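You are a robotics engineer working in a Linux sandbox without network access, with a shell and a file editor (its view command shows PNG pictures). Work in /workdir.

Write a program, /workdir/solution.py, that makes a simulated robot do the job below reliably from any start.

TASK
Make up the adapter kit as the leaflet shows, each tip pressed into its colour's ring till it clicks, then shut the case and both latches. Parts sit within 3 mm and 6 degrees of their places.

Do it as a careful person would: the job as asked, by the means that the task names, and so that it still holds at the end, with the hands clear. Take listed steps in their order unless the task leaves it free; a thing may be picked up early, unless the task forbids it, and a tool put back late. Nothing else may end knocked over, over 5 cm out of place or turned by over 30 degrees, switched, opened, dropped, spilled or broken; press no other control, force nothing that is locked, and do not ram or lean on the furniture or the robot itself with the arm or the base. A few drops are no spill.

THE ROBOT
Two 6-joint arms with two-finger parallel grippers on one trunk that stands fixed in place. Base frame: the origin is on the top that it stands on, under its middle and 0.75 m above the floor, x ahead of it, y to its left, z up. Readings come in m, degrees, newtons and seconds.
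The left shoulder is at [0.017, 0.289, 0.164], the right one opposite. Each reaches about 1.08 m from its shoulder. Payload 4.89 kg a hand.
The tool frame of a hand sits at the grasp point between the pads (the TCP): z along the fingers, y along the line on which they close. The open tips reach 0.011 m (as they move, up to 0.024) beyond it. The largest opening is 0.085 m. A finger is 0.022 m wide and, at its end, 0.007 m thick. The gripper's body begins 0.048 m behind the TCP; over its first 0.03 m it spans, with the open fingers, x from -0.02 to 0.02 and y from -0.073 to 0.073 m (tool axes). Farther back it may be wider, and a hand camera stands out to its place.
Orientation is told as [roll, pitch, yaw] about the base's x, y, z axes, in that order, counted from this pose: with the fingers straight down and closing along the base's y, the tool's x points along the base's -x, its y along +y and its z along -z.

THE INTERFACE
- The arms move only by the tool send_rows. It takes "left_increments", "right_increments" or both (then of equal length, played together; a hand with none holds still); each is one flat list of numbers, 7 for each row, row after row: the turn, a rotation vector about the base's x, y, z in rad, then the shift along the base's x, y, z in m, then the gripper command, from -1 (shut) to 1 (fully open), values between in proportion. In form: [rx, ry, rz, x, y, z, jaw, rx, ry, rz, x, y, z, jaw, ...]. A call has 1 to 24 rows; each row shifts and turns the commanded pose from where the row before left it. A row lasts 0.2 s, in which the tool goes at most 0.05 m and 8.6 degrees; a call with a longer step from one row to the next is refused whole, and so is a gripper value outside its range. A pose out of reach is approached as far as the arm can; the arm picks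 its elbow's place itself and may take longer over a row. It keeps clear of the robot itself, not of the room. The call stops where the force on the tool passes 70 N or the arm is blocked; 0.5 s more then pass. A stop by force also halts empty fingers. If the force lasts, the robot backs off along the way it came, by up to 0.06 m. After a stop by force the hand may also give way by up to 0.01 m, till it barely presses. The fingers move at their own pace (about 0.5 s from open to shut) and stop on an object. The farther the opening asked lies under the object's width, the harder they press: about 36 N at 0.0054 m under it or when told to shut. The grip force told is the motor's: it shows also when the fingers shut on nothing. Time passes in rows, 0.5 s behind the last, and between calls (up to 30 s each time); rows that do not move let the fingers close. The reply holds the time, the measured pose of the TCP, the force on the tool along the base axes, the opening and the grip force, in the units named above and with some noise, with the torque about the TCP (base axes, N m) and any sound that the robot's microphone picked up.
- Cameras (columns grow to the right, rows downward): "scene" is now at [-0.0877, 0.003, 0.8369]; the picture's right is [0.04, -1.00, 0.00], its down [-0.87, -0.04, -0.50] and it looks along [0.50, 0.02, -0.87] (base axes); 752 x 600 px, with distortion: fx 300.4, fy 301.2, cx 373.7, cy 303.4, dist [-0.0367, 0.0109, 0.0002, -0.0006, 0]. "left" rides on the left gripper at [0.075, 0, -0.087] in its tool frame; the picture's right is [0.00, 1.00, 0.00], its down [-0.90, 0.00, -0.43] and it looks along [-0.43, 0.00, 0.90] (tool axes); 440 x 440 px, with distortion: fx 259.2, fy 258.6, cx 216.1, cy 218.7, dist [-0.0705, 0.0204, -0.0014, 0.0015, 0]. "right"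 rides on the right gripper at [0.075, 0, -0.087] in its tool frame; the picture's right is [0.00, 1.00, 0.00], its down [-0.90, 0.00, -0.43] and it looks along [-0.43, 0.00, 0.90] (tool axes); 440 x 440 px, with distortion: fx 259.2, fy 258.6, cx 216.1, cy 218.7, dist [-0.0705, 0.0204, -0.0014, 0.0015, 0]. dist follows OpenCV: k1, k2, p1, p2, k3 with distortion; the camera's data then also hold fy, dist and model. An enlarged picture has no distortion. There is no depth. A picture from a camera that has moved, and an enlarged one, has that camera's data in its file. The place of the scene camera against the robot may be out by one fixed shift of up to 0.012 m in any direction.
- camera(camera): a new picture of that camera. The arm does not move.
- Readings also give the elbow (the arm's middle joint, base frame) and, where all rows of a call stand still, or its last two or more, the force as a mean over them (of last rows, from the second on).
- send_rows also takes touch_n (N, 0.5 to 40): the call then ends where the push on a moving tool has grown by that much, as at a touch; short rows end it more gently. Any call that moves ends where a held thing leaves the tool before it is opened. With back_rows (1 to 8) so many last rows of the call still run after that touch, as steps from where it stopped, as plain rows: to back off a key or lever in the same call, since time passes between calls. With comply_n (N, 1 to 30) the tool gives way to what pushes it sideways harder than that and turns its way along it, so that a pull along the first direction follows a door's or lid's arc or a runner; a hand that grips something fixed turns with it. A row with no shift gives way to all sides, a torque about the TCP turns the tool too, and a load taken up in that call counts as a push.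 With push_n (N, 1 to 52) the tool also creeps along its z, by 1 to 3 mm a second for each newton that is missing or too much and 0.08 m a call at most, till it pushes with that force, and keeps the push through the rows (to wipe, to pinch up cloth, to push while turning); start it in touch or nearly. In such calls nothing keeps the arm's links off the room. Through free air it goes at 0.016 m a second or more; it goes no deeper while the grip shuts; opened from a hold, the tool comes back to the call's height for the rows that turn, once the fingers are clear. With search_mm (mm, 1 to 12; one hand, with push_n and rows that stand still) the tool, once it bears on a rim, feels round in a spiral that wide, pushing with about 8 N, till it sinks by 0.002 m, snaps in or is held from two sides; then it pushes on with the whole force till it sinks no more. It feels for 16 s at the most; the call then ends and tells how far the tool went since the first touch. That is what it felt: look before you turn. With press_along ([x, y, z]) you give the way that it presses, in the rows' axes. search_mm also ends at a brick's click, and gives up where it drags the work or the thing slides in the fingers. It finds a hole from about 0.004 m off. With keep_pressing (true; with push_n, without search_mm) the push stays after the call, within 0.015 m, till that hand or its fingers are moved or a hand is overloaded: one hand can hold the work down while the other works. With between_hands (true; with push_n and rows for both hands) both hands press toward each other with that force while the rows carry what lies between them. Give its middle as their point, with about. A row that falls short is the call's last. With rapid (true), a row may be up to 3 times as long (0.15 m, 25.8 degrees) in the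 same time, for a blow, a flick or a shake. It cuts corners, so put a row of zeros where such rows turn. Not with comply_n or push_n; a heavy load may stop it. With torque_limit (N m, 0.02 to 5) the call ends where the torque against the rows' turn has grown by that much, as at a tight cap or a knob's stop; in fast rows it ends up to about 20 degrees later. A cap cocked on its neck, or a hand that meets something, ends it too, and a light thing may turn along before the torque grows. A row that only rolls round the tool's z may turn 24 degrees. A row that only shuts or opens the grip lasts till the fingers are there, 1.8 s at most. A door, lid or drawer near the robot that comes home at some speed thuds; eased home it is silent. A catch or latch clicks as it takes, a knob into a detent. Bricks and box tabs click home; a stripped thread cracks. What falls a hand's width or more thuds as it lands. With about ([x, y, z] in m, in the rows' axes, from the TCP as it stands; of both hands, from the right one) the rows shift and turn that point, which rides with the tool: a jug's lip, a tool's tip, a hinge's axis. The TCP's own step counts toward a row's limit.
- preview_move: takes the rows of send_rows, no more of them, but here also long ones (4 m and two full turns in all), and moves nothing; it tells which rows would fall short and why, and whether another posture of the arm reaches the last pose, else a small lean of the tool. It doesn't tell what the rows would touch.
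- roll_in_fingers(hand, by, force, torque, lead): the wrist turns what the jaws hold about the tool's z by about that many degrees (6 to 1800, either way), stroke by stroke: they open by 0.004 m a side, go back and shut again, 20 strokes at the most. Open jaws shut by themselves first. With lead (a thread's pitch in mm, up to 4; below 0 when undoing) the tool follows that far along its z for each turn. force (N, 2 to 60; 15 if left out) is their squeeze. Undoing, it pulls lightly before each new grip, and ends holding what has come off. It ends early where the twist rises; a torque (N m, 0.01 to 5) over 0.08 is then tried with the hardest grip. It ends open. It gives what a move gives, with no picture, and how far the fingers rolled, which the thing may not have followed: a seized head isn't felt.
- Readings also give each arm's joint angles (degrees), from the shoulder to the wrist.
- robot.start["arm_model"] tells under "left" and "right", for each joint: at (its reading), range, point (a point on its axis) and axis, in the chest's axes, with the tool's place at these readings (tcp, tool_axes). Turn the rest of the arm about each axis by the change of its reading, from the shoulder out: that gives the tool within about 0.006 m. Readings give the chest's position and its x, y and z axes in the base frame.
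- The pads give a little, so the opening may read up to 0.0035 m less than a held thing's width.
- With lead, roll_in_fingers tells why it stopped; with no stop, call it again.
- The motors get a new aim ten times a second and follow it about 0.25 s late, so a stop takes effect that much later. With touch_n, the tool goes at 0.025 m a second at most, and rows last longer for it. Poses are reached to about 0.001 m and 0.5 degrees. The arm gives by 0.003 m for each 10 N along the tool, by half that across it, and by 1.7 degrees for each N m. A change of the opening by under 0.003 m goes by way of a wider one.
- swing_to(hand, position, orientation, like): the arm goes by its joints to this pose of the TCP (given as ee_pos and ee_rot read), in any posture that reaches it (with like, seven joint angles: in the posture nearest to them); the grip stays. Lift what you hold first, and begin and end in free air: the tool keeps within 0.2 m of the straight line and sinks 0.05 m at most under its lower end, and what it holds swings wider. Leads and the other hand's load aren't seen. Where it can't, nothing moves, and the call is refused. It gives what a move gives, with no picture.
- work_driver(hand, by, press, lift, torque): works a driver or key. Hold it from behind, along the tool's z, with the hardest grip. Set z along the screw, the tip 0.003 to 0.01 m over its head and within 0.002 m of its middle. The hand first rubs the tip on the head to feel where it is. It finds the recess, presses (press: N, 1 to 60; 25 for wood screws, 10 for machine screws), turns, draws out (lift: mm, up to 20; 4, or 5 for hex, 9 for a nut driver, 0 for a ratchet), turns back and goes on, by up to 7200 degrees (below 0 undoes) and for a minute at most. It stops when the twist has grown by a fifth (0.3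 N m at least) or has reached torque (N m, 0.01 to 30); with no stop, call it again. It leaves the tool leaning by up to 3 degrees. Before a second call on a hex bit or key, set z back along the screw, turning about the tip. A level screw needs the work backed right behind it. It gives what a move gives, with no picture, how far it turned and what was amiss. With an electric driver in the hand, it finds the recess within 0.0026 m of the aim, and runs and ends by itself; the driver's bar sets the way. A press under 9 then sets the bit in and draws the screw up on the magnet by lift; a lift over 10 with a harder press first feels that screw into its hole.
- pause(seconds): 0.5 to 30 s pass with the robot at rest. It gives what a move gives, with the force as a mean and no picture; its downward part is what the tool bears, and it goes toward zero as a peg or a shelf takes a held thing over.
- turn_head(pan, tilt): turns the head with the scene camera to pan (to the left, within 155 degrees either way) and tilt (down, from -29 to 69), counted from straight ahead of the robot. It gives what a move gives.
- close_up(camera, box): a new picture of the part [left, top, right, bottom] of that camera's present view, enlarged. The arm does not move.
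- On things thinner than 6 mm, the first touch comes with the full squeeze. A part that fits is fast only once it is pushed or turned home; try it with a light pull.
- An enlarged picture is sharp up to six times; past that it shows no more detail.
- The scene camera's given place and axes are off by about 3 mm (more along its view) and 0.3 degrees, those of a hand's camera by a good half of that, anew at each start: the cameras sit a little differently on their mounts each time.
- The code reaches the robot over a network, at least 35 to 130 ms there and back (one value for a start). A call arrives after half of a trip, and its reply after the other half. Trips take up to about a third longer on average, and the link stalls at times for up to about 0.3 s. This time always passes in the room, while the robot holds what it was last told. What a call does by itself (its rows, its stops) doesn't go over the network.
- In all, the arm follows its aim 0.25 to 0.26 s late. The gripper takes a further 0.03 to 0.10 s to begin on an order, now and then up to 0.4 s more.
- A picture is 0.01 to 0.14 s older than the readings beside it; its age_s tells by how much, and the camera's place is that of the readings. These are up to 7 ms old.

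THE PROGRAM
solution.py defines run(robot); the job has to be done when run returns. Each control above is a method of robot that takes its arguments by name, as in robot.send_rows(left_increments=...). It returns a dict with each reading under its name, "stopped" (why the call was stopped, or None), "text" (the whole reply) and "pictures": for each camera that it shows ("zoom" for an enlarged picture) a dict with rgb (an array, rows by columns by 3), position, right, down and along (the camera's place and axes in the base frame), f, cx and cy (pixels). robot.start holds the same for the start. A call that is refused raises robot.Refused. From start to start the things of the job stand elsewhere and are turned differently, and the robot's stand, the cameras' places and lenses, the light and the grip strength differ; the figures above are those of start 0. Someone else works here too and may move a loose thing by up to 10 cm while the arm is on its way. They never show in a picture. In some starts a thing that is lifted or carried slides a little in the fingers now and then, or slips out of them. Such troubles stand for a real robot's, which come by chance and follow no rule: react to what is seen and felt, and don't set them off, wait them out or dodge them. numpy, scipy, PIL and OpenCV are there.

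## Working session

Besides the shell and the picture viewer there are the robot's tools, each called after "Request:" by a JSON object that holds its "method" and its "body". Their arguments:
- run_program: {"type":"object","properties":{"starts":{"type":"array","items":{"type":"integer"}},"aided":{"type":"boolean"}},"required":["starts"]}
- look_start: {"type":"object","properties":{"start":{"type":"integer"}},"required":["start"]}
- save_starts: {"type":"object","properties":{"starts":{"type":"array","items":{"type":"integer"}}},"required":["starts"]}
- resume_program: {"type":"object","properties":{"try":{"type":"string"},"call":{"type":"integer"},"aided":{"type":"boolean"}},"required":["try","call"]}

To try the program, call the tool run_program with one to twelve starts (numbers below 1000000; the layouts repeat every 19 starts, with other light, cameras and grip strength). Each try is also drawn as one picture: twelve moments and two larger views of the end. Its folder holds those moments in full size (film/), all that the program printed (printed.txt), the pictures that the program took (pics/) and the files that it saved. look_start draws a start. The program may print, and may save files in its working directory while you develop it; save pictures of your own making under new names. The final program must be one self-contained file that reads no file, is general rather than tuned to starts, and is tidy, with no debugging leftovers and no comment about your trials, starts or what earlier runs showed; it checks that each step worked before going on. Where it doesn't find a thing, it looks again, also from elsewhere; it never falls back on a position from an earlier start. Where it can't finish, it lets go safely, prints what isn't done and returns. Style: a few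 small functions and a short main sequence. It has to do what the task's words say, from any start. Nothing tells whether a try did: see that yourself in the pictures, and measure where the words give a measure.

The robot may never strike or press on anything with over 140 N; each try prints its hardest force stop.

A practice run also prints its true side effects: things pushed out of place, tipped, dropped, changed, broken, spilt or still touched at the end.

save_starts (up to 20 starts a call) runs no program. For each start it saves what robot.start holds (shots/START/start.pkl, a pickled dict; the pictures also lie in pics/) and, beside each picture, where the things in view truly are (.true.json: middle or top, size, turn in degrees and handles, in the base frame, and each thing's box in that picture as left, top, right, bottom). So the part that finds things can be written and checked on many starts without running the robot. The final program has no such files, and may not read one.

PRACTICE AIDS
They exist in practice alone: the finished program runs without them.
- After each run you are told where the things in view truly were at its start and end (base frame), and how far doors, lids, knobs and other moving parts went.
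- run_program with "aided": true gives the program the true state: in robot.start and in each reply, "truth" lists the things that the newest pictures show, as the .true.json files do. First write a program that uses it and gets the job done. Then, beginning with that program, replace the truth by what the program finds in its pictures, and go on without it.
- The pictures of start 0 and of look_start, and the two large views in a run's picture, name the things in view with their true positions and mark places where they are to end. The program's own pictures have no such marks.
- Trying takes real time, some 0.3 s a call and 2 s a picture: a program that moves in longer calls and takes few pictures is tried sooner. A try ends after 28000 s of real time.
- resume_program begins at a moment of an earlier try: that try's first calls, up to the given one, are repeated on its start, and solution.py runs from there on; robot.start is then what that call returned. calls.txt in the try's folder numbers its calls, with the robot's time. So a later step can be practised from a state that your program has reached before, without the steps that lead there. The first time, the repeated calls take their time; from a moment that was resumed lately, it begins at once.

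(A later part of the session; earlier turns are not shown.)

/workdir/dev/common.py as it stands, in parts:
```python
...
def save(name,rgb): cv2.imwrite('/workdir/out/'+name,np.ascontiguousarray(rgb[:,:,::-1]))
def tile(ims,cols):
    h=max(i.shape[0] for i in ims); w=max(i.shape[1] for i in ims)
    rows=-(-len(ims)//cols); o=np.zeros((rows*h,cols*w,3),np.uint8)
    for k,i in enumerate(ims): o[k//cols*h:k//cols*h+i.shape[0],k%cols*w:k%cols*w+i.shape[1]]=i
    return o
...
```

```bash
cd /workdir/dev; cat src/30_vision.py src/32_fit.py src/36_survey.py
```

```text
# ---------------------------------------------------------------- pictures

def camera_pose(picture):
    T = shift(*picture["position"])
    T[:3, :3] = np.transpose([picture["right"], picture["down"], picture["along"]])
    return T


class View:
    """A picture without distortion, and the camera that took it."""

    def __init__(self, rgb, pose, f, centre, covers=(), white=None):
        self.rgb, self.pose, self.f, self.centre = np.float32(rgb), pose, f, np.array(centre)
        self.covers = list(covers)  # boxes that were in the way then
        self.white = white  # the foam's colour in this camera
        self.apart, self.bright, self.blurred, self.likes = None, None, {}, {}

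    @property
    def eye(self):
        return self.pose[:3, 3]

    @property
    def middle(self):
        return np.array(self.rgb.shape[1::-1]) / 2

    def project(self, points):
        seen = (np.asarray(points) - self.eye) @ self.pose[:3, :3]
        return self.f * seen[..., :2] / np.maximum(seen[..., 2:], 0.01) + self.centre

    def ray(self, pixels):
        way = (pixels - self.centre) / self.f @ self.pose[:3, :2].T + self.pose[:3, 2]
        return way / np.linalg.norm(way, axis=-1, keepdims=True)

    def at_height(self, pixels, z):
        way = self.ray(pixels)
        return self.eye + way * (z - self.eye[2]) / np.minimum(way[..., 2:], -0.05)

    def inside(self, pixels, border=2):
        return ((pixels > border) & (pixels < np.array(self.rgb.shape[1::-1]) - 1 - border)).all(-1)

    def pixel_size(self, point):
        return (point - self.eye) @ self.pose[:3, 2] / self.f

    def smoothed(self, step):
        """The picture in a logarithmic scale, smooth enough to be sampled every so many pixels."""
        level = int(round(2 * np.log2(step)))
        if level not in self.blurred:
            self.blurred[level] = cv2.GaussianBlur(np.log(self.rgb + 25), (0, 0), 0.3 + 0.5 * 2 ** (level / 2))
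        return self.blurred[level]

    def sample(self, pixels, image=None):
        image = self.rgb if image is None else image
        return cv2.remap(image, np.float32(pixels), None, cv2.INTER_LINEAR, borderMode=cv2.BORDER_REPLICATE)

    def at(self, points):
        return self.sample(self.project(points)[None])[0]


class Camera:
    """Takes enlarged pictures, and knows how it truly sits on its mount."""

    def __init__(self, robot, name):
        self.robot, self.name, self.offset, self.error, self.white = robot, name, np.zeros(3), np.eye(4), None
        picture = robot.camera(camera=name)["pictures"][name]
        self.whole = View(picture["rgb"], camera_pose(picture), picture["f"], (picture["cx"], picture["cy"]))

    def shoot(self, pose, points, covers=()):
        """A picture that holds these points, with the camera at this pose."""
        self.whole.pose = pose
        pixels, size = self.whole.project(points), np.array(self.whole.rgb.shape[1::-1])
        span = size * np.clip((np.ptp(pixels, axis=0) / size).max(), 1 / 6, 1)
        corner = np.clip((pixels.min(0) + pixels.max(0) - span) / 2, 0, size - span)
        part = [int(v) for v in np.r_[corner, corner + span].round()]
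        picture = self.robot.close_up(camera=self.name, box=part)["pictures"]["zoom"]
        return View(picture["rgb"], shift(*-self.offset) @ camera_pose(picture) @ self.error, picture["f"],
                    (picture["cx"] - 0.5, picture["cy"] - 0.5), covers, self.white)


# ---------------------------------------------------------------- fitting shapes to pictures

def outline(shape, pose, view, pitch, covers=()):
    """Points on the visible outlines of a shape, their normals in the picture, and their pieces' numbers."""
    points, normals, owners = [], [], []
    for number, piece in enumerate(shape.pieces):
        pixels = view.project(apply(pose, piece))
        order = cv2.convexHull(np.float32(pixels), returnPoints=False)[:, 0]
        order = np.r_[order, order[0]]
        sides = np.diff(pixels[order], axis=0)
        lengths = np.linalg.norm(sides, axis=1) + 1e-9
        ends = np.cumsum(lengths)
        along = np.arange(0.5, ends[-1] * view.pixel_size(pose[:3, 3]) / pitch) * pitch / view.pixel_size(pose[:3, 3])
        side = np.minimum(np.searchsorted(ends, along), len(ends) - 1)
        back = ((ends[side] - along) / lengths[side])[:, None]
        points.append(piece[order[side]] * back + piece[order[side + 1]] * (1 - back))
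        normals.append((sides / lengths[:, None])[side, ::-1] * [1, -1])
        owners.append(np.full(len(side), number))
    points, normals, owners = np.vstack(points), np.vstack(normals), np.concatenate(owners)
    placed = apply(pose, points)
    seen = view.inside(view.project(placed)) & ~hidden(view.eye, placed, view.covers + list(covers))
    seen &= ~shape.hides(apply(inverse(pose), view.eye), points)
    return points[seen], normals[seen], owners[seen]


def nearest_edges(view, pixels, normals, reach):
    """For each pixel, how far along its normal the likeliest edge lies, and how clear that edge is."""
    step = max(reach / 10, 0.7)
    offsets = np.arange(-13, 14) * step
    image = view.smoothed(step)
    colours = view.sample(pixels[:, None] + normals[:, None] * offsets[:, None], image)
    across = view.sample(pixels[:, None] + normals[:, None] * offsets[:, None]
                         + (normals[:, ::-1] * [1, -1] * 2 * step)[:, None], image) - colours
    slope = np.linalg.norm(colours[:, 2:] - colours[:, :-2], axis=2)
    slope = np.maximum(slope - 0.7 * np.linalg.norm(across, axis=2)[:, 1:-1], 0)
    before, here, after = slope[:, :-2], slope[:, 1:-1], slope[:, 2:]
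    liking = np.sqrt(here) * (here >= before) * (here > after) * np.exp(-(offsets[2:-2] / reach) ** 2)
    rows, best = np.arange(len(pixels)), liking.argmax(1)
    before, here, after = before[rows, best], here[rows, best], after[rows, best]
    finer = np.clip((after - before) / (2 * (2 * here - before - after) + 1e-9), -0.5, 0.5)
    return offsets[2:-2][best] + finer * step, here ** 2 / (here ** 2 + 0.06 ** 2) * (liking[rows, best] > 0)


def fit(shape, views, poses, spread, reaches, covers=()):
    """Bring the shape's outlines onto the edges in the views.

    poses(v) gives its pose in each view for the unknowns v, which are expected within their spread.
    Returns v, and for each view the share of the outline that lies on an edge.
    """
    v, spread = np.zeros(len(spread)), np.array(spread)
    pitch = max(np.linalg.norm(np.ptp(shape.points, axis=0)) / 70, 0.8 * MM)
    for reach in reaches:
        marks = []
        for view, pose in zip(views, poses(v)):
            points, normals, _ = outline(shape, pose, view, pitch, covers)
            size = view.pixel_size(pose[:3, 3])
            pixels, span = view.project(apply(pose, points)), max(reach * MM / size, 2.0)
            offsets, clear = nearest_edges(view, pixels, normals, span) if len(points) else (np.zeros(0),) * 2
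            marks.append((points, normals, pixels + normals * offsets[:, None], clear, span / 3))

        def misses(u):
            return [((view.project(apply(pose, points)) - edges) * normals).sum(1) / tolerance
                    for view, pose, (points, normals, edges, _, tolerance) in zip(views, poses(u), marks)]

        start = np.concatenate(misses(v))
        slopes = np.transpose([(np.concatenate(misses(v + 0.01 * d)) - start) * 100 for d in np.diag(spread)])
        clear, move = np.concatenate([mark[3] for mark in marks]), np.zeros(len(v))
        for width in (9, 3, 1, 1):
            weights = 0.1 * clear / (1 + (start + slopes @ move) ** 2 / width) ** 2
            move = -np.linalg.solve((slopes.T * weights) @ slopes + np.eye(len(v)),
                                    (slopes.T * weights) @ start + v / spread)
        v = v + move * spread
    return v, [(mark[3] * np.exp(-miss ** 2 / 2)).sum() / (len(miss) + 5) for mark, miss in zip(marks, misses(v))]


FLAT = (0.02, 0.02, 1e-6, 1e-6, 1e-6, 0.2)  # it lies flat at a known height
FREE = (0.02, 0.02, 0.02, 0.4, 0.4, 0.4)


def refine(shape, pose, views, spread=FREE, reaches=(3, 2, 1.3, 0.8, 0.6), covers=()):
    """The pose near the given one that suits the views best, and how well it suits each."""
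    v, shares = fit(shape, views, lambda u: [changed(pose, u)] * len(views), spread, reaches, covers)
    return changed(pose, v), shares


# ---------------------------------------------------------------- surveying the table

def overview(camera):
    """The table as the scene camera sees it, laid together from enlarged pictures and seen from above."""
    eye, pitch = camera.whole.eye, 0.7 * MM
    rows, columns = np.mgrid[:int(0.58 / pitch), :int(1.16 / pitch)]
    ground = np.stack([0.66 - rows * pitch, 0.58 - columns * pitch, 0 * rows], -1)
    view = View(0 * ground, shift(*eye) @ turn("z", 90) @ DOWN, eye[2] / pitch, np.array([0.58 - eye[1], 0.66 - eye[0]]) / pitch)
    tiles = [camera.shoot(camera.whole.pose, prism(rectangle(0.3, 0.39, x, y), 0, 0))
             for x in (0.21, 0.5) for y in (-0.385, 0, 0.385)]
    for border, tile in itertools.product((-6, 0), tiles):
        pixels = tile.project(ground)
        inside = tile.inside(pixels, border)
        view.rgb[inside] = tile.sample(pixels)[inside]
    return view


def case_boxes(case, lid):
    """The case's lower half with its latches, and the five sides of its lid."""
    hinge = case @ shift(0, 0.1665, 0.022) @ turn("x", -lid)
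    return ([box((-143, 143), (-31, 163), (0, FOAM), case), box((-145, 145), (159, 172), (0, 27), case),
             box((-145, 145), (-33, -28), (0, 22), case)]
            + [box((s * 140, s * 145), (-33, 163), (0, 22), case) for s in (-1, 1)]
            + [box((x - 17, x + 17), (-69, -31), (0, 20), case) for x in (-80, 80)],
            [box((-146, 146), (-199, 0), (38, 43), hinge)]
            + [box((-146, 146), y, (0, 43), hinge) for y in ((-8, 0), (-203, -194))]
            + [box((s * 140, s * 146), (-199, 0), (0, 43), hinge) for s in (-1, 1)])


def find_stands(view, case):
    """The poses of the board and of the tray."""
    lower, lid = case_boxes(case, 108)
    poses = []
    for shape, paint in ((BOARD, "board"), (TRAY, "grey")):
        like = likeness(view, paint) * ramp(view.bright, 0.3, 0.5)
        like[silhouette(view, corners(lid))] = 0.3
        like[silhouette(view, corners(lower))] = 0
        length, width, _ = np.ptp(shape.points, axis=0) / MM
        top = shape.points[:, 2].max()
        _, pose = match(view, like, patch(length, width, 5 * MM, 5, 20), top, 5 * MM, range(0, 180, 4))
        starts = [shift(x, y, -top) @ pose @ turn("z", spin) for spin in range(0, 360, 90)
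                  for x, y in itertools.product((-0.012, 0, 0.012), repeat=2)]
        fits = [refine(shape, start, [view], FLAT, (8, 5, 3, 2, 1.3, 1), lid) for start in starts]
        poses.append(max(fits, key=lambda f: f[1])[0])
    return poses


def stand_boxes(board, tray):
    rim = [((-111, 111), (s * 81, s * 86)) for s in (-1, 1)] + [((s * 106, s * 111), (-86, 86)) for s in (-1, 1)]
    return ([box((-115.5, 115.5), (-103, 103), (0, 16), board), box((-108, 108), (-83, 83), (0, 4), tray)]
            + [box(x, y, (0, 12.5), tray) for x, y in rim])


def blank(view):
    """Paint the parked arms, and the floor beyond the table's edge, as bare table."""
    spheres = np.vstack([TRUNK[:4]] + [arm_spheres(side, PARKED)[1] for side in SIDES])
    arms = silhouette(view, [ball(s[:3], s[3] + 0.012) for s in spheres if s[2] < 0.6])
    arms[int(view.project([0.108, 0, 0])[1]):] = True
    floor = np.logical_and.accumulate((likeness(view, "wood") < 0.5).mean(0)[::-1] > 0.85)[::-1]
    view.rgb[arms | floor] = view.white * PAINT["wood"]
    view.apart, view.blurred, view.likes = None, {}, {}


def find_clutter(view, boxes):
    """A coarse view that holds the distances from any clutter, and from such as is big enough to be tall."""
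    def patches(mask, radius):
        disc = np.hypot(*np.mgrid[-radius:radius + 1, -radius:radius + 1]) < radius + 0.5
        core = ndimage.binary_opening(np.pad(mask, 20, "edge"), disc)[20:-20, 20:-20]
        return ndimage.binary_dilation(core, iterations=radius // 2, mask=mask)

    strange = cv2.blur(np.minimum(view.apart["wood"], view.apart["shade"]).clip(0, 0.11), (9, 9)) > 0.062
    strange = (strange & ~silhouette(view, corners(boxes), 5 * MM))[::6, ::6]
    strange = patches(strange, 8) | patches(strange & (view.apart["white"][::6, ::6] > 0.15), 3)
    strange[0, 0], size = True, 6 * view.pixel_size(np.zeros(3))
    _, labels, stats, _ = cv2.connectedComponentsWithStats(np.uint8(strange))
    big = strange & ((stats[:, 1] == 0) | (stats[:, 2:4].max(1) * size > 0.16))[labels]
    signed = [ndimage.distance_transform_edt(~mask) - ndimage.distance_transform_edt(mask) for mask in (strange, big)]
    return View(np.dstack(signed) * size, view.pose, view.f / 6, view.centre / 6)


def spot(view, name, free):
    """The score and rough pose of the likeliest place of a part, among the pixels that are free."""
    like = likeness(view, {"lead": "blue", "brick": "grey"}.get(name, paint_of(name))) * free
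    if name in TIPS:
        return match(view, like, patch(18, 10, MM, 4, 6), 19 * MM, MM, range(0, 180, 30))
    if name in HEADS:
        return match(view, like, patch(38, 34, 2 * MM, 8, 6), 19 * MM, 2 * MM, range(0, 90, 30))
    if name == "car plug":
        return match(view, like, patch(60, 24, 2 * MM, 5, 6), 16 * MM, 2 * MM, range(0, 180, 10))
    if name == "lead":  # by its blue tie
        score, pose = match(view, like, patch(9, 32, MM, 2, 5), 23 * MM, MM, range(0, 180, 15))
        return score, shift(z=-8 * MM) @ pose
    size = view.pixel_size(view.at_height(view.middle, 0))  # the brick, by its plain top with edges all round
    edges = ramp(ndimage.gaussian_gradient_magnitude(np.log(view.bright + 0.1), MM / size) * MM / size, 0.008, 0.03)
    top, rim = patch(98, 34, 2 * MM, 3, 4).clip(0), patch(98, 34, 2 * MM, 3, 4).clip(None, 0) / -2
    image = np.dstack([like * ramp(view.bright, 0.4, 0.8), edges * free])
    score, pose = match(view, image, np.dstack([top, rim - top]), 30 * MM, 2 * MM, range(0, 180, 5))
    return score - 0.9, shift(z=-13 * MM) @ pose
```

```bash
cd /workdir/dev; cat src/34_find.py
```

```text
# ---------------------------------------------------------------- recognising things

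def likeness(view, paint):
    """How much each pixel looks like this paint, from 0 to 1. "grey" is any grey, "white" is more so if bright."""
    if paint not in view.likes:
        view.likes[paint] = compare(view, paint)
    return view.likes[paint]


def compare(view, paint):
    if view.apart is None:
        blur = max(0.4 * MM / view.pixel_size(view.at_height(view.middle, 0)), 0.8)
        rgb = cv2.GaussianBlur(view.rgb, (0, 0), blur) / np.float32(view.white) + 0.01
        hue, view.bright = rgb / rgb.sum(2, keepdims=True), rgb.max(2)
        view.apart = {name: np.linalg.norm(hue - np.float32(colour) / sum(colour), axis=2)
                      for name, colour in PAINT.items() if name != "black"}
    own = {"black": ["white"], "grey": ["white"], "wood": ["wood", "shade"]}.get(paint, [paint])
    near = np.min([view.apart[name] for name in own], axis=0)
    other = np.min([image for name, image in view.apart.items() if name not in own], axis=0)
    like = ramp(other / (near + other + 1e-6), 0.35, 0.7)
    if paint == "black":
        return ramp(near, 0.2, 0.1) * ramp(view.bright, 0.7, 0.45)
    if paint == "white":
        return like * (0.55 * ramp(view.bright, 0.3, 0.6) + 0.45 * ramp(view.bright, 1.0, 1.5))
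    return like


def ramp(values, zero, one):
    return np.clip((values - zero) / (one - zero), 0, 1)


def silhouette(view, solids, grow=0.0):
    """Where these convex point sets show in the view."""
    mask = np.zeros(view.rgb.shape[:2], np.uint8)
    for points in solids:
        if view.pixel_size(points).min() * view.f < 0.01:  # it reaches behind the camera
            continue
        hull = cv2.convexHull(np.int32(view.project(points).clip(-9999, 9999).round()))
        cv2.fillConvexPoly(mask, hull, 1)
        if grow:
            cv2.polylines(mask, [hull], True, 1, int(2 * grow / view.pixel_size(points[0])) + 1)
    return mask > 0


def match(view, image, drawing, z, pitch, yaws, border=0):
    """The score and pose of the best place in the image for a drawing of something flat at height z."""
    corners = np.array([view.at_height(2 * view.middle * c, z) for c in ((0, 0), (1, 0), (1, 1), (0, 1))])
    centre = view.at_height(view.middle, z)
    corners = centre + (corners - centre).clip(-0.6, 0.6)
    image = cv2.GaussianBlur(np.float32(image), (0, 0), pitch / view.pixel_size(centre) / 2)
    square, found = np.float32([[0, 0], [20, 0], [20, 20], [0, 20]]), []
    for yaw in yaws:
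        turned, half = apply(turn("z", -yaw), corners), (np.array(drawing.shape[1::-1]) - 1) / 2
        frame = turn("z", yaw) @ shift(*turned.min(0) - np.r_[half * pitch / 2, 0])
        size = np.maximum(np.ptp(turned, axis=0)[:2] / pitch + half, 2 * half + 1).astype(int)
        near = apply(inverse(frame), centre)[:2] / pitch + square
        warp = cv2.getPerspectiveTransform(np.float32(view.project(apply(frame, np.c_[near * pitch, [0] * 4]))), np.float32(near))
        top = cv2.warpPerspective(image, warp, tuple(size), borderValue=border)
        _, score, _, at = cv2.minMaxLoc(cv2.matchTemplate(top, drawing, cv2.TM_CCORR))
        found.append((score, frame @ shift(*(at + half) * pitch)))
    return max(found, key=lambda f: f[0])


def patch(length, width, pitch, moat=3, band=6):
    """A drawing that scores 1 on a rectangle of this size (mm) with nothing like it around."""
    reach = [int((side / 2 + moat + band) * MM / pitch) for side in (width, length)]
    y, x = np.mgrid[-reach[0]:reach[0] + 1, -reach[1]:reach[1] + 1] * pitch / MM
    out = np.maximum(abs(x) - length / 2, abs(y) - width / 2)
    return np.float32((out <= 0) / (out <= 0).sum() - 2 * (out > moat) / (out > moat).sum())


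def find_case(view, yaws=range(0, 360, 4)):
    """The case's pose, with its origin on the table under the middle of the rings, and how well it fits."""
    y, x = np.mgrid[-5:6, -45:46] * 3.0
    drawing = np.zeros((11, 91, 3), np.float32)
    for colour, middle in RINGS.items():
        disc, rim = np.hypot(x - middle, y) < 9.5, abs(np.hypot(x - middle, y) - 13) < 2
        drawing += (disc / disc.sum() - rim / rim.sum())[..., None] * np.log(np.add(PAINT[colour], 0.3) / 1.3)
    _, pose = match(view, np.log(view.rgb + 25), drawing, FOAM * MM, 3 * MM, yaws, (4.5,) * 3)
    pose, (share,) = refine(RING_ROW, shift(z=-FOAM * MM) @ pose, [view], FLAT, (6, 4, 2.5, 1.5, 1))
    return pose, share


def foam_colour(view, case):
    between = [[x + 13, y, FOAM] for x in list(RINGS.values())[:-1] for y in (-8, 8)]
    return np.median(view.at(apply(case, np.array(between) * MM)), axis=0)


def crossing(views, pixels):
    """The point nearest to the rays through these pixels, and how far it is from them."""
    across = [np.eye(3) - np.outer(way, way) for way in (v.ray(p) for v, p in zip(views, pixels))]
    point = np.linalg.solve(sum(across), sum(a @ v.eye for a, v in zip(across, views)))
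    return point, max(np.linalg.norm(a @ (point - v.eye)) for a, v in zip(across, views))


def guesses(shape, views, masks, near, turns):
    """For each turn, the pose at which the shape covers the masks best; the best ones first."""
    pitch = np.linalg.norm(np.ptp(shape.points, axis=0)) / 36
    small = []
    for view, mask in zip(views, masks):
        scale = view.pixel_size(near) / pitch
        image = cv2.resize(np.float32(mask), None, fx=scale, fy=scale, interpolation=cv2.INTER_AREA)
        small.append(View(np.pad(image, 20), view.pose, view.f * scale, (view.centre + 0.5) * scale + 19.5))
    found = []
    for rotation in turns:
        pose, pixels, scores = shift(*near) @ rotation, [], []
        for view in small:
            origin = view.project(near)
            stencil = View(np.zeros((51, 51)), view.pose, view.f, view.centre - origin + 25)
            inner = silhouette(stencil, [apply(pose, piece) for piece in shape.pieces if np.ptp(piece, axis=0).min() > 7 * MM])
            outer = ndimage.binary_dilation(inner, iterations=3) & ~inner
            response = cv2.filter2D(view.rgb, -1, inner / inner.sum() - 0.7 * outer / outer.sum())
            y, x = np.indices(response.shape)
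            _, score, _, at = cv2.minMaxLoc(response - (np.hypot(x - origin[0], y - origin[1]) * pitch / 0.05) ** 4)
            pixels.append(np.array(at))
            scores.append(score)
        point, miss = crossing(small, pixels)
        found.append((np.mean(scores) - 10 * miss, shift(*point) @ rotation))
    return sorted(found, key=lambda f: -f[0])


def rests(name):
    """The turns in which a part may be met, as far as its outline tells them apart."""
    if name in TIPS:
        return [np.eye(4)] + [turn("z", yaw) @ turn("y", tilt) for tilt in (50, 90) for yaw in range(0, 360, 24)]
    if name in HEADS:
        leans = [(0, 0)] + [(way, tilt) for tilt, step in ((26, 45), (55, 30), (85, 30)) for way in range(0, 360, step)]
        return [turn("z", way) @ turn("y", tilt) @ turn("z", spin) for way, tilt in leans for spin in range(0, 90, 22)]
    return [turn("z", yaw) for yaw in range(0, 360 if name == "car plug" else 180, 10)]


def paint_of(name):
    return name if name in TIPS else "black" if name == "car plug" else "white"


def filled(shape, pose, view, image):
    """The mean of the image over the shape's body."""
    inside = silhouette(view, [apply(pose, shape.pieces[0])])
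    return image[inside].sum() / (inside.sum() + 1)


def rate(name, pose, views, covers):
    """How well the views bear out that this part is at this pose, from 0 to 1."""
    shape, hits = SHAPES[name], np.zeros((2, 2))
    for view in views:
        points, normals, owners = outline(shape, pose, view, 0.5 * MM, covers)
        if len(points):
            size = view.pixel_size(pose[:3, 3])
            offsets, clear = nearest_edges(view, view.project(apply(pose, points)), normals, max(0.7 * MM / size, 2))
            found = clear * np.exp(-(offsets * size / (0.45 * MM)) ** 2)
            hits += [[found[part].sum(), part.sum()] for part in (owners == 0, owners > 0)]
    edges = hits[:, 0] / (hits[:, 1] + 30)
    colour = np.mean([filled(shape, pose, view, likeness(view, paint_of(name))) for view in views])
    sunk = ramp(apply(pose, shape.points)[:, 2].min(), -4 * MM, -1.5 * MM)
    sunk *= ramp(distances(pose[None, :3, 3], covers)[0], -2 * MM, MM) if covers and name in TIPS else 1
    return edges[:len(shape.pieces)].mean() * min(colour / 0.35, 1) * sunk


def flats(shape, pose, within, boxes):
    """Poses near the given one in which the shape lies flat on the table, or on or in one of the boxes."""
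    tops = [frame[2, 3] + half[2] for frame, half in boxes if half[:2].min() > 0.05 and frame[2, 2] > 0.99
            and (abs(apply(inverse(frame), pose[:3, 3]))[:2] < half[:2] + 0.008).all()]
    levels = np.array([0] + tops + [top - 10.3 * MM for top in tops if top > 0.015])
    axis = np.abs(pose[2, :3]).argmax()
    up = np.sign(pose[2, axis]) * pose[:3, axis]
    if np.ptp(shape.points[:, 0]) < 15 * MM and axis != 2:  # a tip lies on any side
        up = np.array([0, 0, 1]) - pose[2, 2] * pose[:3, 2]
    axle, angle = np.cross(up, [0, 0, 1]) + 1e-12, angle_between(up, [0, 0, 1])
    pose = changed(pose, np.r_[0, 0, 0, axle / np.linalg.norm(axle) * np.radians(angle)])
    rises = levels - apply(pose, shape.points)[:, 2].min()
    return [shift(z=rise) @ pose for rise in rises if abs(rise) < within * MM and angle < 3 * within]


Fit = collections.namedtuple("Fit", "score name pose spread")


def best(fits, count):
    return sorted(fits, key=lambda f: -f.score)[:count]


def recognise(names, views, near, covers=()):
    """The best fit to two or more views of one of these like parts near this pose, and its lead over other readings."""
    name = names[0]
    shape, masks = HEAD_BODY if name in HEADS else SHAPES[name], [likeness(view, paint_of(name)) for view in views]

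    def attempt(name, start, spread, reaches=(3, 2, 1.3, 0.8)):
        pose, shares = refine(SHAPES.get(name, shape), start, views, spread, reaches, covers)
        score = rate(name, pose, views, covers) if name else np.mean(shares)
        return Fit(score * (1.1 if spread is FLAT else 1), name, pose, spread)

    def variants(starts):
        if name not in HEADS:
            ends = [np.eye(4)] + [turn("y", 180)] * (name in TIPS)
            return [attempt(name, pose @ T, spread, (4, 3, 2, 1.3, 0.8)) for pose, spread in starts for T in ends]
        bodies = best([attempt(None, *start, (4, 3, 2, 1.3, 0.8)) for start in starts], 3)
        turns = [turn("x", flip) @ turn("z", spin) for flip in (0, 180) for spin in (0, 90, 180, 270)]
        return [attempt(head, body.pose @ T, body.spread) for body in bodies for T in turns for head in names
                if (head in ("UK", "AU") or T[:2, 0].sum() > 0)
                and apply(body.pose @ T, SHAPES[head].points)[:, 2].min() > -6 * MM]

    guessed = [near] + [pose for _, pose in guesses(shape, views, masks, near[:3, 3], rests(name))]
    level = [near] + [pose for pose in guessed[1:] if abs(pose[2, :3]).max() > 0.99]
    fits, chance = [], np.random.default_rng(len(views))
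    jolts = np.repeat([np.ptp(shape.points, axis=0).max() / 30, 0.07], 3)
    for k in range(3):
        fits += variants([(pose, FREE) for pose in guessed[7 * k:7 * k + 7]]
                         + [(flat, FLAT) for pose in level[3 * k:3 * k + 3] for flat in flats(shape, pose, 7, covers)])
        for _ in range(3):
            fits += [attempt(f.name, changed(f.pose, chance.normal(size=6) * np.minimum(f.spread, jolts)), f.spread)
                     for f in best(fits, 3)]
        if not 0.2 < best(fits + [Fit(0, name, near, FREE)], 1)[0].score / TYPICAL[kind(name)] < 0.88:
            break
    for f in best(fits, 1):
        lying = [attempt(f.name, flat, FLAT, (2, 1.3, 0.8, 0.6)) for flat in flats(SHAPES[f.name], f.pose, 2.5, covers)]
        fits += [g._replace(score=max(g.score, f.score + 0.001)) for g in best(lying, 1) if g.score > 0.75 * f.score]
    top, *others = best(fits + [Fit(0, name, near, FREE)] * 2, len(fits) + 2)
    rivals = [f.score for f in others if f.name != top.name or misfit(top.name, f.pose, top.pose)[1] > 45]
    return top, top.score - max(rivals, default=0)
```

```bash
cd /workdir/runs; ls 026_start2/film; for d in 010_start14 011_start14 012_start14 013_start14 014_start14; do echo $d $(ls $d/pics | grep png | tr '\n' ' ' | cut -c1-400); done; cat /workdir/dev/common.py | head -70; cat /workdir/dev/replay.py
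```

```text
00_0s.png
01_22s.png
02_67s.png
03_108s.png
04_174s.png
05_226s.png
06_329s.png
07_413s.png
08_589s.png
09_732s.png
10_952s.png
11_1034s.png
010_start14 036_scene.png 041_scene.png 044_scene.png 047_scene.png 050_scene.png 053_scene.png 057_left.png 058_zoom.png 062_left.png 063_zoom.png
011_start14 064_left.png 072_left.png 083_left.png
012_start14 000_right.png 000_scene.png 011_zoom.png 015_zoom.png 022_zoom.png 047_zoom.png
013_start14 000_left.png 000_right.png 000_scene.png 007_left.png 010_zoom.png 012_zoom.png 014_zoom.png 017_zoom.png 018_zoom.png
014_start14 000_left.png 000_right.png 000_scene.png
import numpy as np, cv2, pickle, json, glob, os
def load_start(s):
    return pickle.load(open(f'/workdir/shots/{s}/start.pkl','rb'))
def truth(s):
    t={}
    for c in ['scene','left','right']:
        for x in json.load(open(f'/workdir/shots/{s}/pics/000_{c}.true.json'))['things']: t[x['name']]=x
    return t
def load_pic(path):
    p=json.load(open(path.replace('.png','.json')))
    for k in ['position','right','down','along','dist']:
        if k in p: p[k]=np.array(p[k])
    p['rgb']=cv2.imread(path)[:,:,::-1].copy()
    return p
def project(p,P):
    P=np.asarray(P,float)-p['position']
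    z=P@p['along']; x=P@p['right']/z; y=P@p['down']/z
    if p.get('dist') is not None:
        k1,k2,p1,p2,k3=p['dist']; r2=x*x+y*y; g=1+k1*r2+k2*r2*r2+k3*r2**3
        x,y=x*g+2*p1*x*y+p2*(r2+2*x*x), y*g+p1*(r2+2*y*y)+2*p2*x*y
    return np.stack([p['f']*x+p['cx'],p.get('fy',p['f'])*y+p['cy']],-1)-0.5
def ortho(p,x0,x1,y0,y1,res,z=0):
    xs=np.arange(x1,x0,-res); ys=np.arange(y1,y0,-res)
    X,Y=np.meshgrid(xs,ys,indexing='ij')
    uv=project(p,np.stack([X,Y,np.full_like(X,z)],-1)).astype(np.float32)
    return cv2.remap(p['rgb'],uv[...,0],uv[...,1],cv2.INTER_CUBIC)
def save(name,rgb): cv2.imwrite('/workdir/out/'+name,np.ascontiguousarray(rgb[:,:,::-1]))
def tile(ims,cols):
    h=max(i.shape[0] for i in ims); w=max(i.shape[1] for i in ims)
    rows=-(-len(ims)//cols); o=np.zeros((rows*h,cols*w,3),np.uint8)
    for k,i in enumerate(ims): o[k//cols*h:k//cols*h+i.shape[0],k%cols*w:k%cols*w+i.shape[1]]=i
    return o
from scipy.spatial.transform import Rotation as Rot
def fix(p,x):
    A=np.stack([p['right'],p['down'],p['along']],1); q=dict(p)
    q['position']=p['position']+A@x[:3]; B=A@Rot.from_rotvec(x[3:6]).as_matrix()
    q['right'],q['down'],q['along']=B.T; return q
def runpic(r,i): return load_pic(glob.glob(f'/workdir/runs/{r:03d}_*/pics/{i:03d}_*.png')[0])
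def plane(p,o,ex,ey,x0,x1,y0,y1,res,gain=1.5,grid=10,lines=True):
    "view on plane o+X ex+Y ey (mm) with a grid"
    xs=np.arange(x0,x1,res); ys=np.arange(y1,y0,-res); X,Y=np.meshgrid(xs,ys)
    P=np.array(o)+X[...,None]*np.array(ex)/1000+Y[...,None]*np.array(ey)/1000
    uv=project(p,P).astype(np.float32)
    im=cv2.remap(p['rgb'],uv[...,0],uv[...,1],cv2.INTER_CUBIC)
    if not grid: return im
    im=np.clip(im*gain,0,255).astype(np.uint8).copy()
    for k in range(int(np.ceil(x0/grid))*grid,int(x1),grid):
        u=int(round((k-x0)/res)); im[::(6 if lines else 9999),u:u+1]=(255,0,0); cv2.putText(im,str(k),(u-8,10),0,0.35,(255,255,0),1)
    for k in range(int(np.ceil(y0/grid))*grid,int(y1),grid):
        v=int(round((y1-k)/res)); im[v:v+1,::(6 if lines else 9999)]=(255,0,0); cv2.putText(im,str(k),(1,v+4),0,0.35,(255,255,0),1)
    return im
def data(s):
    import kit
    f=sorted(glob.glob(f'/workdir/runs/*_start{s}/**/data.pkl',recursive=True))[-1]
    D=pickle.load(open(f,'rb')); out={'truth':D.pop('truth')}; S=load_start(s)
    off={a:np.array(S['pictures'][a]['position'])-S[a+'_ee_pos']-Rot.from_euler('xyz',S[a+'_ee_rot'],degrees=True).apply([-0.075,0,0.0872]) for a in('left','right')}
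    for k,vs in D.items():
        out[k]=[]
        for v in vs:
            w=kit.View(v['rgb'],v['pose'],v['f'],v['centre'],v['covers']); w.side=v.get('side'); out[k].append(w)
            if w.side: w.pose=kit.shift(*-off[w.side])@w.pose
    return out
def u8(im,g=1.5): return np.clip(im*g,0,255).astype(np.uint8).copy()
def mosaic(views,res=0.0007):
    from kit import shift,View
    eye=views[0].eye; pose=shift(*eye); pose[:3,:3]=[[0,-1,0],[-1,0,0],[0,0,-1]]
    W,H=int(1.16/res),int(0.58/res)
    out=View(np.zeros((H,W,3)),pose,eye[2]/res,((0.58-eye[1])/res,(0.66-eye[0])/res))
    v,u=np.mgrid[:H,:W]; P=np.stack([0.66-v*res,0.58-u*res,0*u],-1)
    for b in (-6,0):
"python3 replay.py RUN [own]: replays a recorded run offline with the present solution.py (or the run's own)"
import sys,pickle,glob,cv2,numpy as np
class Diverged(BaseException): pass
class Fake:
    offline=1
    class Refused(Exception): pass
    def __init__(s,run,tol=2e-3,until=None): s.start,s.calls=pickle.load(open(glob.glob(f'/workdir/runs/{run}/**/tape.pkl',recursive=True)[0],'rb')); s.k=0; s.tol=tol; s.until=until
    def __getattr__(s,n):
        def f(**k):
            if s.k>=len(s.calls) or s.k==s.until: raise Diverged('end of tape')
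            m,a,r=s.calls[s.k]; s.k+=1
            if m!=n or set(a)!=set(k) or any('incr' in x and np.abs(np.reshape(a[x],(-1,7))[:,:6].sum(0)-np.reshape(k[x],(-1,7))[:,:6].sum(0)).max()>s.tol for x in a): raise Diverged(f'call {s.k}: {m} vs {n}')
            r=dict(r); r['pictures']={c:dict(p,rgb=cv2.imdecode(p['rgb'],1)) for c,p in r['pictures'].items()}; return r
        return f
def load(run,own=True):
    g={'__name__':'sol'}; p=f'/workdir/runs/{run}/solution.py' if own else '/workdir/solution.py'; exec(compile(open(p).read(),p,'exec'),g); return g
def go(g,run,quiet=False,**k):
    if quiet: g['say']=lambda *a:None
    try: g['run'](Fake(run,**k))
    except Diverged as e: print('stop:',e)
    return g['W'][-1]
if __name__=='__main__': go(load(sys.argv[1],len(sys.argv)>2),sys.argv[1])
```

```bash
cd /workdir/dev; cat mock.py evalflow.py; sed -n '553,584p' ../runs/026_start2/log.txt | cut -c1-160
```

```text
from common import *
import kit
from kit import *
class Mock:
    def __init__(s,start):
        s.start=load_start(start); s.T={}; s.jaw={}; s.rows=0
        for a in SIDES:
            T=shift(*s.start[a+'_ee_pos']); T[:3,:3]=Rot.from_euler('xyz',s.start[a+'_ee_rot'],degrees=True).as_matrix(); s.T[a]=T@DOWN; s.jaw[a]=0.085
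    def camera(s,camera): return s.start
    def send_rows(s,**k):
        r=dict(stopped=None,text='')
        for a in SIDES:
            for row in np.reshape(k.get(a+'_increments',[]),(-1,7)):
                assert np.linalg.norm(row[:3])<np.radians(8.6) and np.linalg.norm(row[3:6])<0.05,row
                s.T[a]=changed(s.T[a],np.r_[row[3:6],row[:3]]); s.jaw[a]=(row[6]+1)*0.0425; s.rows+=1
            r[a+'_ee_pos']=s.T[a][:3,3]; r[a+'_ee_rot']=Rot.from_matrix((s.T[a]@DOWN)[:3,:3]).as_euler('xyz',degrees=True); r[a+'_opening']=s.jaw[a]; r[a+'_wrist_force']=[0,0,0]
        return r
def world(run,start=None):
    start=int(run.split('start')[1]) if start is None else start
    D=pickle.load(open(glob.glob(f'/workdir/runs/{run}/**/world.pkl',recursive=True)[0],'rb')); R=Mock(start%19); w=World(R); w.robot=R
    for a in w.arms: a.park(); a.shoot=lambda pts,a=a: View(np.zeros((4,4,3)),a.pose@a.lens,1,(0,0))
    w.case,w.parts,w.stands,w.clutter=D["case"],D['parts'],D['stands'],View(*D['clutter'])
    return w
"offline run of the whole sequence with perfect sight"
import sys,time,traceback
from mock import *
from multiprocessing import Pool
cv2.setNumThreads(1)
def one(s):
    w=world(f'off/{s}',s); R=w.robot; out=[]; R.floor=0; calls=[0]; t0=time.process_time()
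    if s==9: w.parts['green']=shift(0.395,-0.11,0.006)@turn('z',176+90)@turn('y',90)@shift(z=0.005)
    send=R.send_rows
    def sr(**k):
        r=send(**k); r['text']='heard: click'; calls[0]+=1
        for a in SIDES: r[a+'_opening']=max(r[a+'_opening'],R.floor)
        return r
    R.send_rows=sr
    def tk(world,name,plan):
        R.floor=plan.grip.width
        if world.daring: out.append('daring '+name)
        return TAKE(world,name,plan)
    def ins(self,name,near):
        views=[]
        for _ in range(2): views.append(self.look(around(name,near),views))
        return Fit(1,name,near,FLAT)
    kit.take=tk; World.shows=lambda *a:True; World.inspect=ins; kit.refine=lambda sh,p,*a,**k:(p,[1]); kit.print=lambda *a:out.append(' '.join(map(str,a)))
    Arm.lower=lambda self,goal,force,slow=8,beyond=0: LOWER(self,goal,force,slow,0)
    try:
        for n in ORDER:
            try: w.inspect(n,w.parts[n])
            except Trouble as e: out.append(f'inspect {n}: {e}')
        rows0=R.rows
        for names in LEAFLET:
            try: pack(w,names)
            except Trouble as e:
                out.append(str(e))
                for n in names:
                    if n not in w.packed: w.parts[n]=w.case@seat(n); w.packed.append(n)
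        R.floor=0; shut_lid(w)
        for x in (-80,80): shut_latch(w,x)
        for a in w.arms: a.park()
    except Exception as e: out.append(traceback.format_exc()[-600:])
    print(s,f'cpu {time.process_time()-t0:.0f}s rows {rows0}+{R.rows-rows0} calls {calls[0]}',dict(collections.Counter(out)),flush=True)
TAKE,LOWER=kit.take,Arm.lower
if __name__=='__main__': Pool(2,maxtasksperchild=1).map(one,[int(a) for a in sys.argv[1:]] or range(19),1)
 495  978     play r 16 {'touch_n': 10} False miss [0.2, -0.4, 3.0] F [0.2, -0.4, 0.1] open 0.0126
 495  978 lower (right,[275.8 59.7 50.1 y-94 t170],10) -> 0.0 
 495  978 press_in (right,[275.8 59.7 50.1 y-94 t170]) -> True 
 496  979     play r 1 {} True miss [0.0, 0.0, 0.0] F [-0.8, 0.3, -0.6] open 0.0201
 498  981     fit shows purple [0.3, -0.3, 0.1] [-1.4, 0.0, -0.0] [0.66] truth-belief [0.3, -0.2, 0.7] tilt 0/0 yaw 70.0/86
 498  981     rate purple 0.53
 498  981 shows (_,_,purple,..) -> _ 
 498  981 seat_part (_,right,_) -> None 
 498  981 pack (_,..) -> None 8s
 501  990     play l 1 {} True miss [0.4, -1.5, 0.9] F [-0.8, 0.6, 0.0] open 0.0
 502  992     play l 11 {'touch_n': 3} True miss [1.3, -1.5, 0.4] F [0.1, 0.6, -0.2] open 0.0
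 502  992 lower (left,[569.4 51.0 194.2 y176 t180],3) -> 0.0 
 504  997     play l 1 {} True miss [0.7, -0.4, 0.9] F [-0.3, 0.4, -0.2] open 0.0
 505 1000     send_rows {'touch_n': 8} stopped: stopped in row 13 (left hand): the force on the tool changed by as much as was asked; the commanded pose now lie
 505 1000     play l 13 {'touch_n': 8} False miss [0.2, -0.2, 3.2] F [-1.0, 0.4, 0.8] open 0.0
 505 1000 lower (left,[276.6 71.2 87.7 y176 t180],8) -> 0.0 
 506 1002 shut_lid (_) -> None 
 508 1004     play l 1 {} True miss [-0.8, 0.4, -0.2] F [-0.2, 0.0, -0.1] open 0.0
 509 1006     play l 11 {'touch_n': 3} True miss [1.4, 0.1, -0.2] F [0.6, 0.1, -0.7] open 0.0
 509 1006 lower (left,[199.8 156.7 27.5 y176 t180],3) -> -0.0 
 511 1010     send_rows {} stopped: None ['heard: click']
 511 1010     play l 1 {} True miss [0.9, 0.1, -0.4] F [0.4, 0.1, 0.2] open 0.0
 512 1011     play l 1 {} True miss [-0.4, 0.5, 0.7] F [-0.3, 0.2, 0.5] open 0.0
 513 1012 shut_latch (_,-80) -> None 
 515 1019     play l 1 {} True miss [0.6, -0.5, -0.4] F [0.0, 0.3, 0.8] open 0.0
 516 1022     play l 11 {'touch_n': 3} True miss [-0.7, -0.1, 0.2] F [-0.1, 0.1, 0.5] open 0.0
 516 1022 lower (left,[188.8 -2.9 27.5 y-4 t180],3) -> 0.0 
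 518 1026     play l 1 {} True miss [-0.8, 0.2, 0.4] F [0.1, -0.4, -0.5] open 0.0
 519 1026     send_rows {} stopped: None ['heard: click']
 519 1026     play l 1 {} True miss [-0.3, -0.3, 0.6] F [-0.6, -0.4, 0.8] open 0.0
 520 1027     play l 1 {} True miss [-0.5, 0.2, 0.0] F [0.6, 0.2, 0.5] open 0.0
 521 1028 shut_latch (_,80) -> None 
```

```bash
cd /workdir/dev; rm -f ../out/o.png; python -c "
from common import *
ims=[cv2.imread('/workdir/runs/026_start2/film/11_1034s.png')[:,:,::-1]]+[cv2.imread(f)[:,:,::-1] for f in ['/workdir/runs/010_start14/pics/053_scene.png','/workdir/runs/010_start14/pics/057_left.png','/workdir/runs/011_start14/pics/083_left.png']]
print([i.shape for i in ims])
save('o.png',tile([cv2.resize(i,None,fx=560/i.shape[0],fy=560/i.shape[0]) for i in ims],2))
"
```

```text
[(400, 640, 3), (600, 752, 3), (440, 440, 3), (440, 440, 3)]
```

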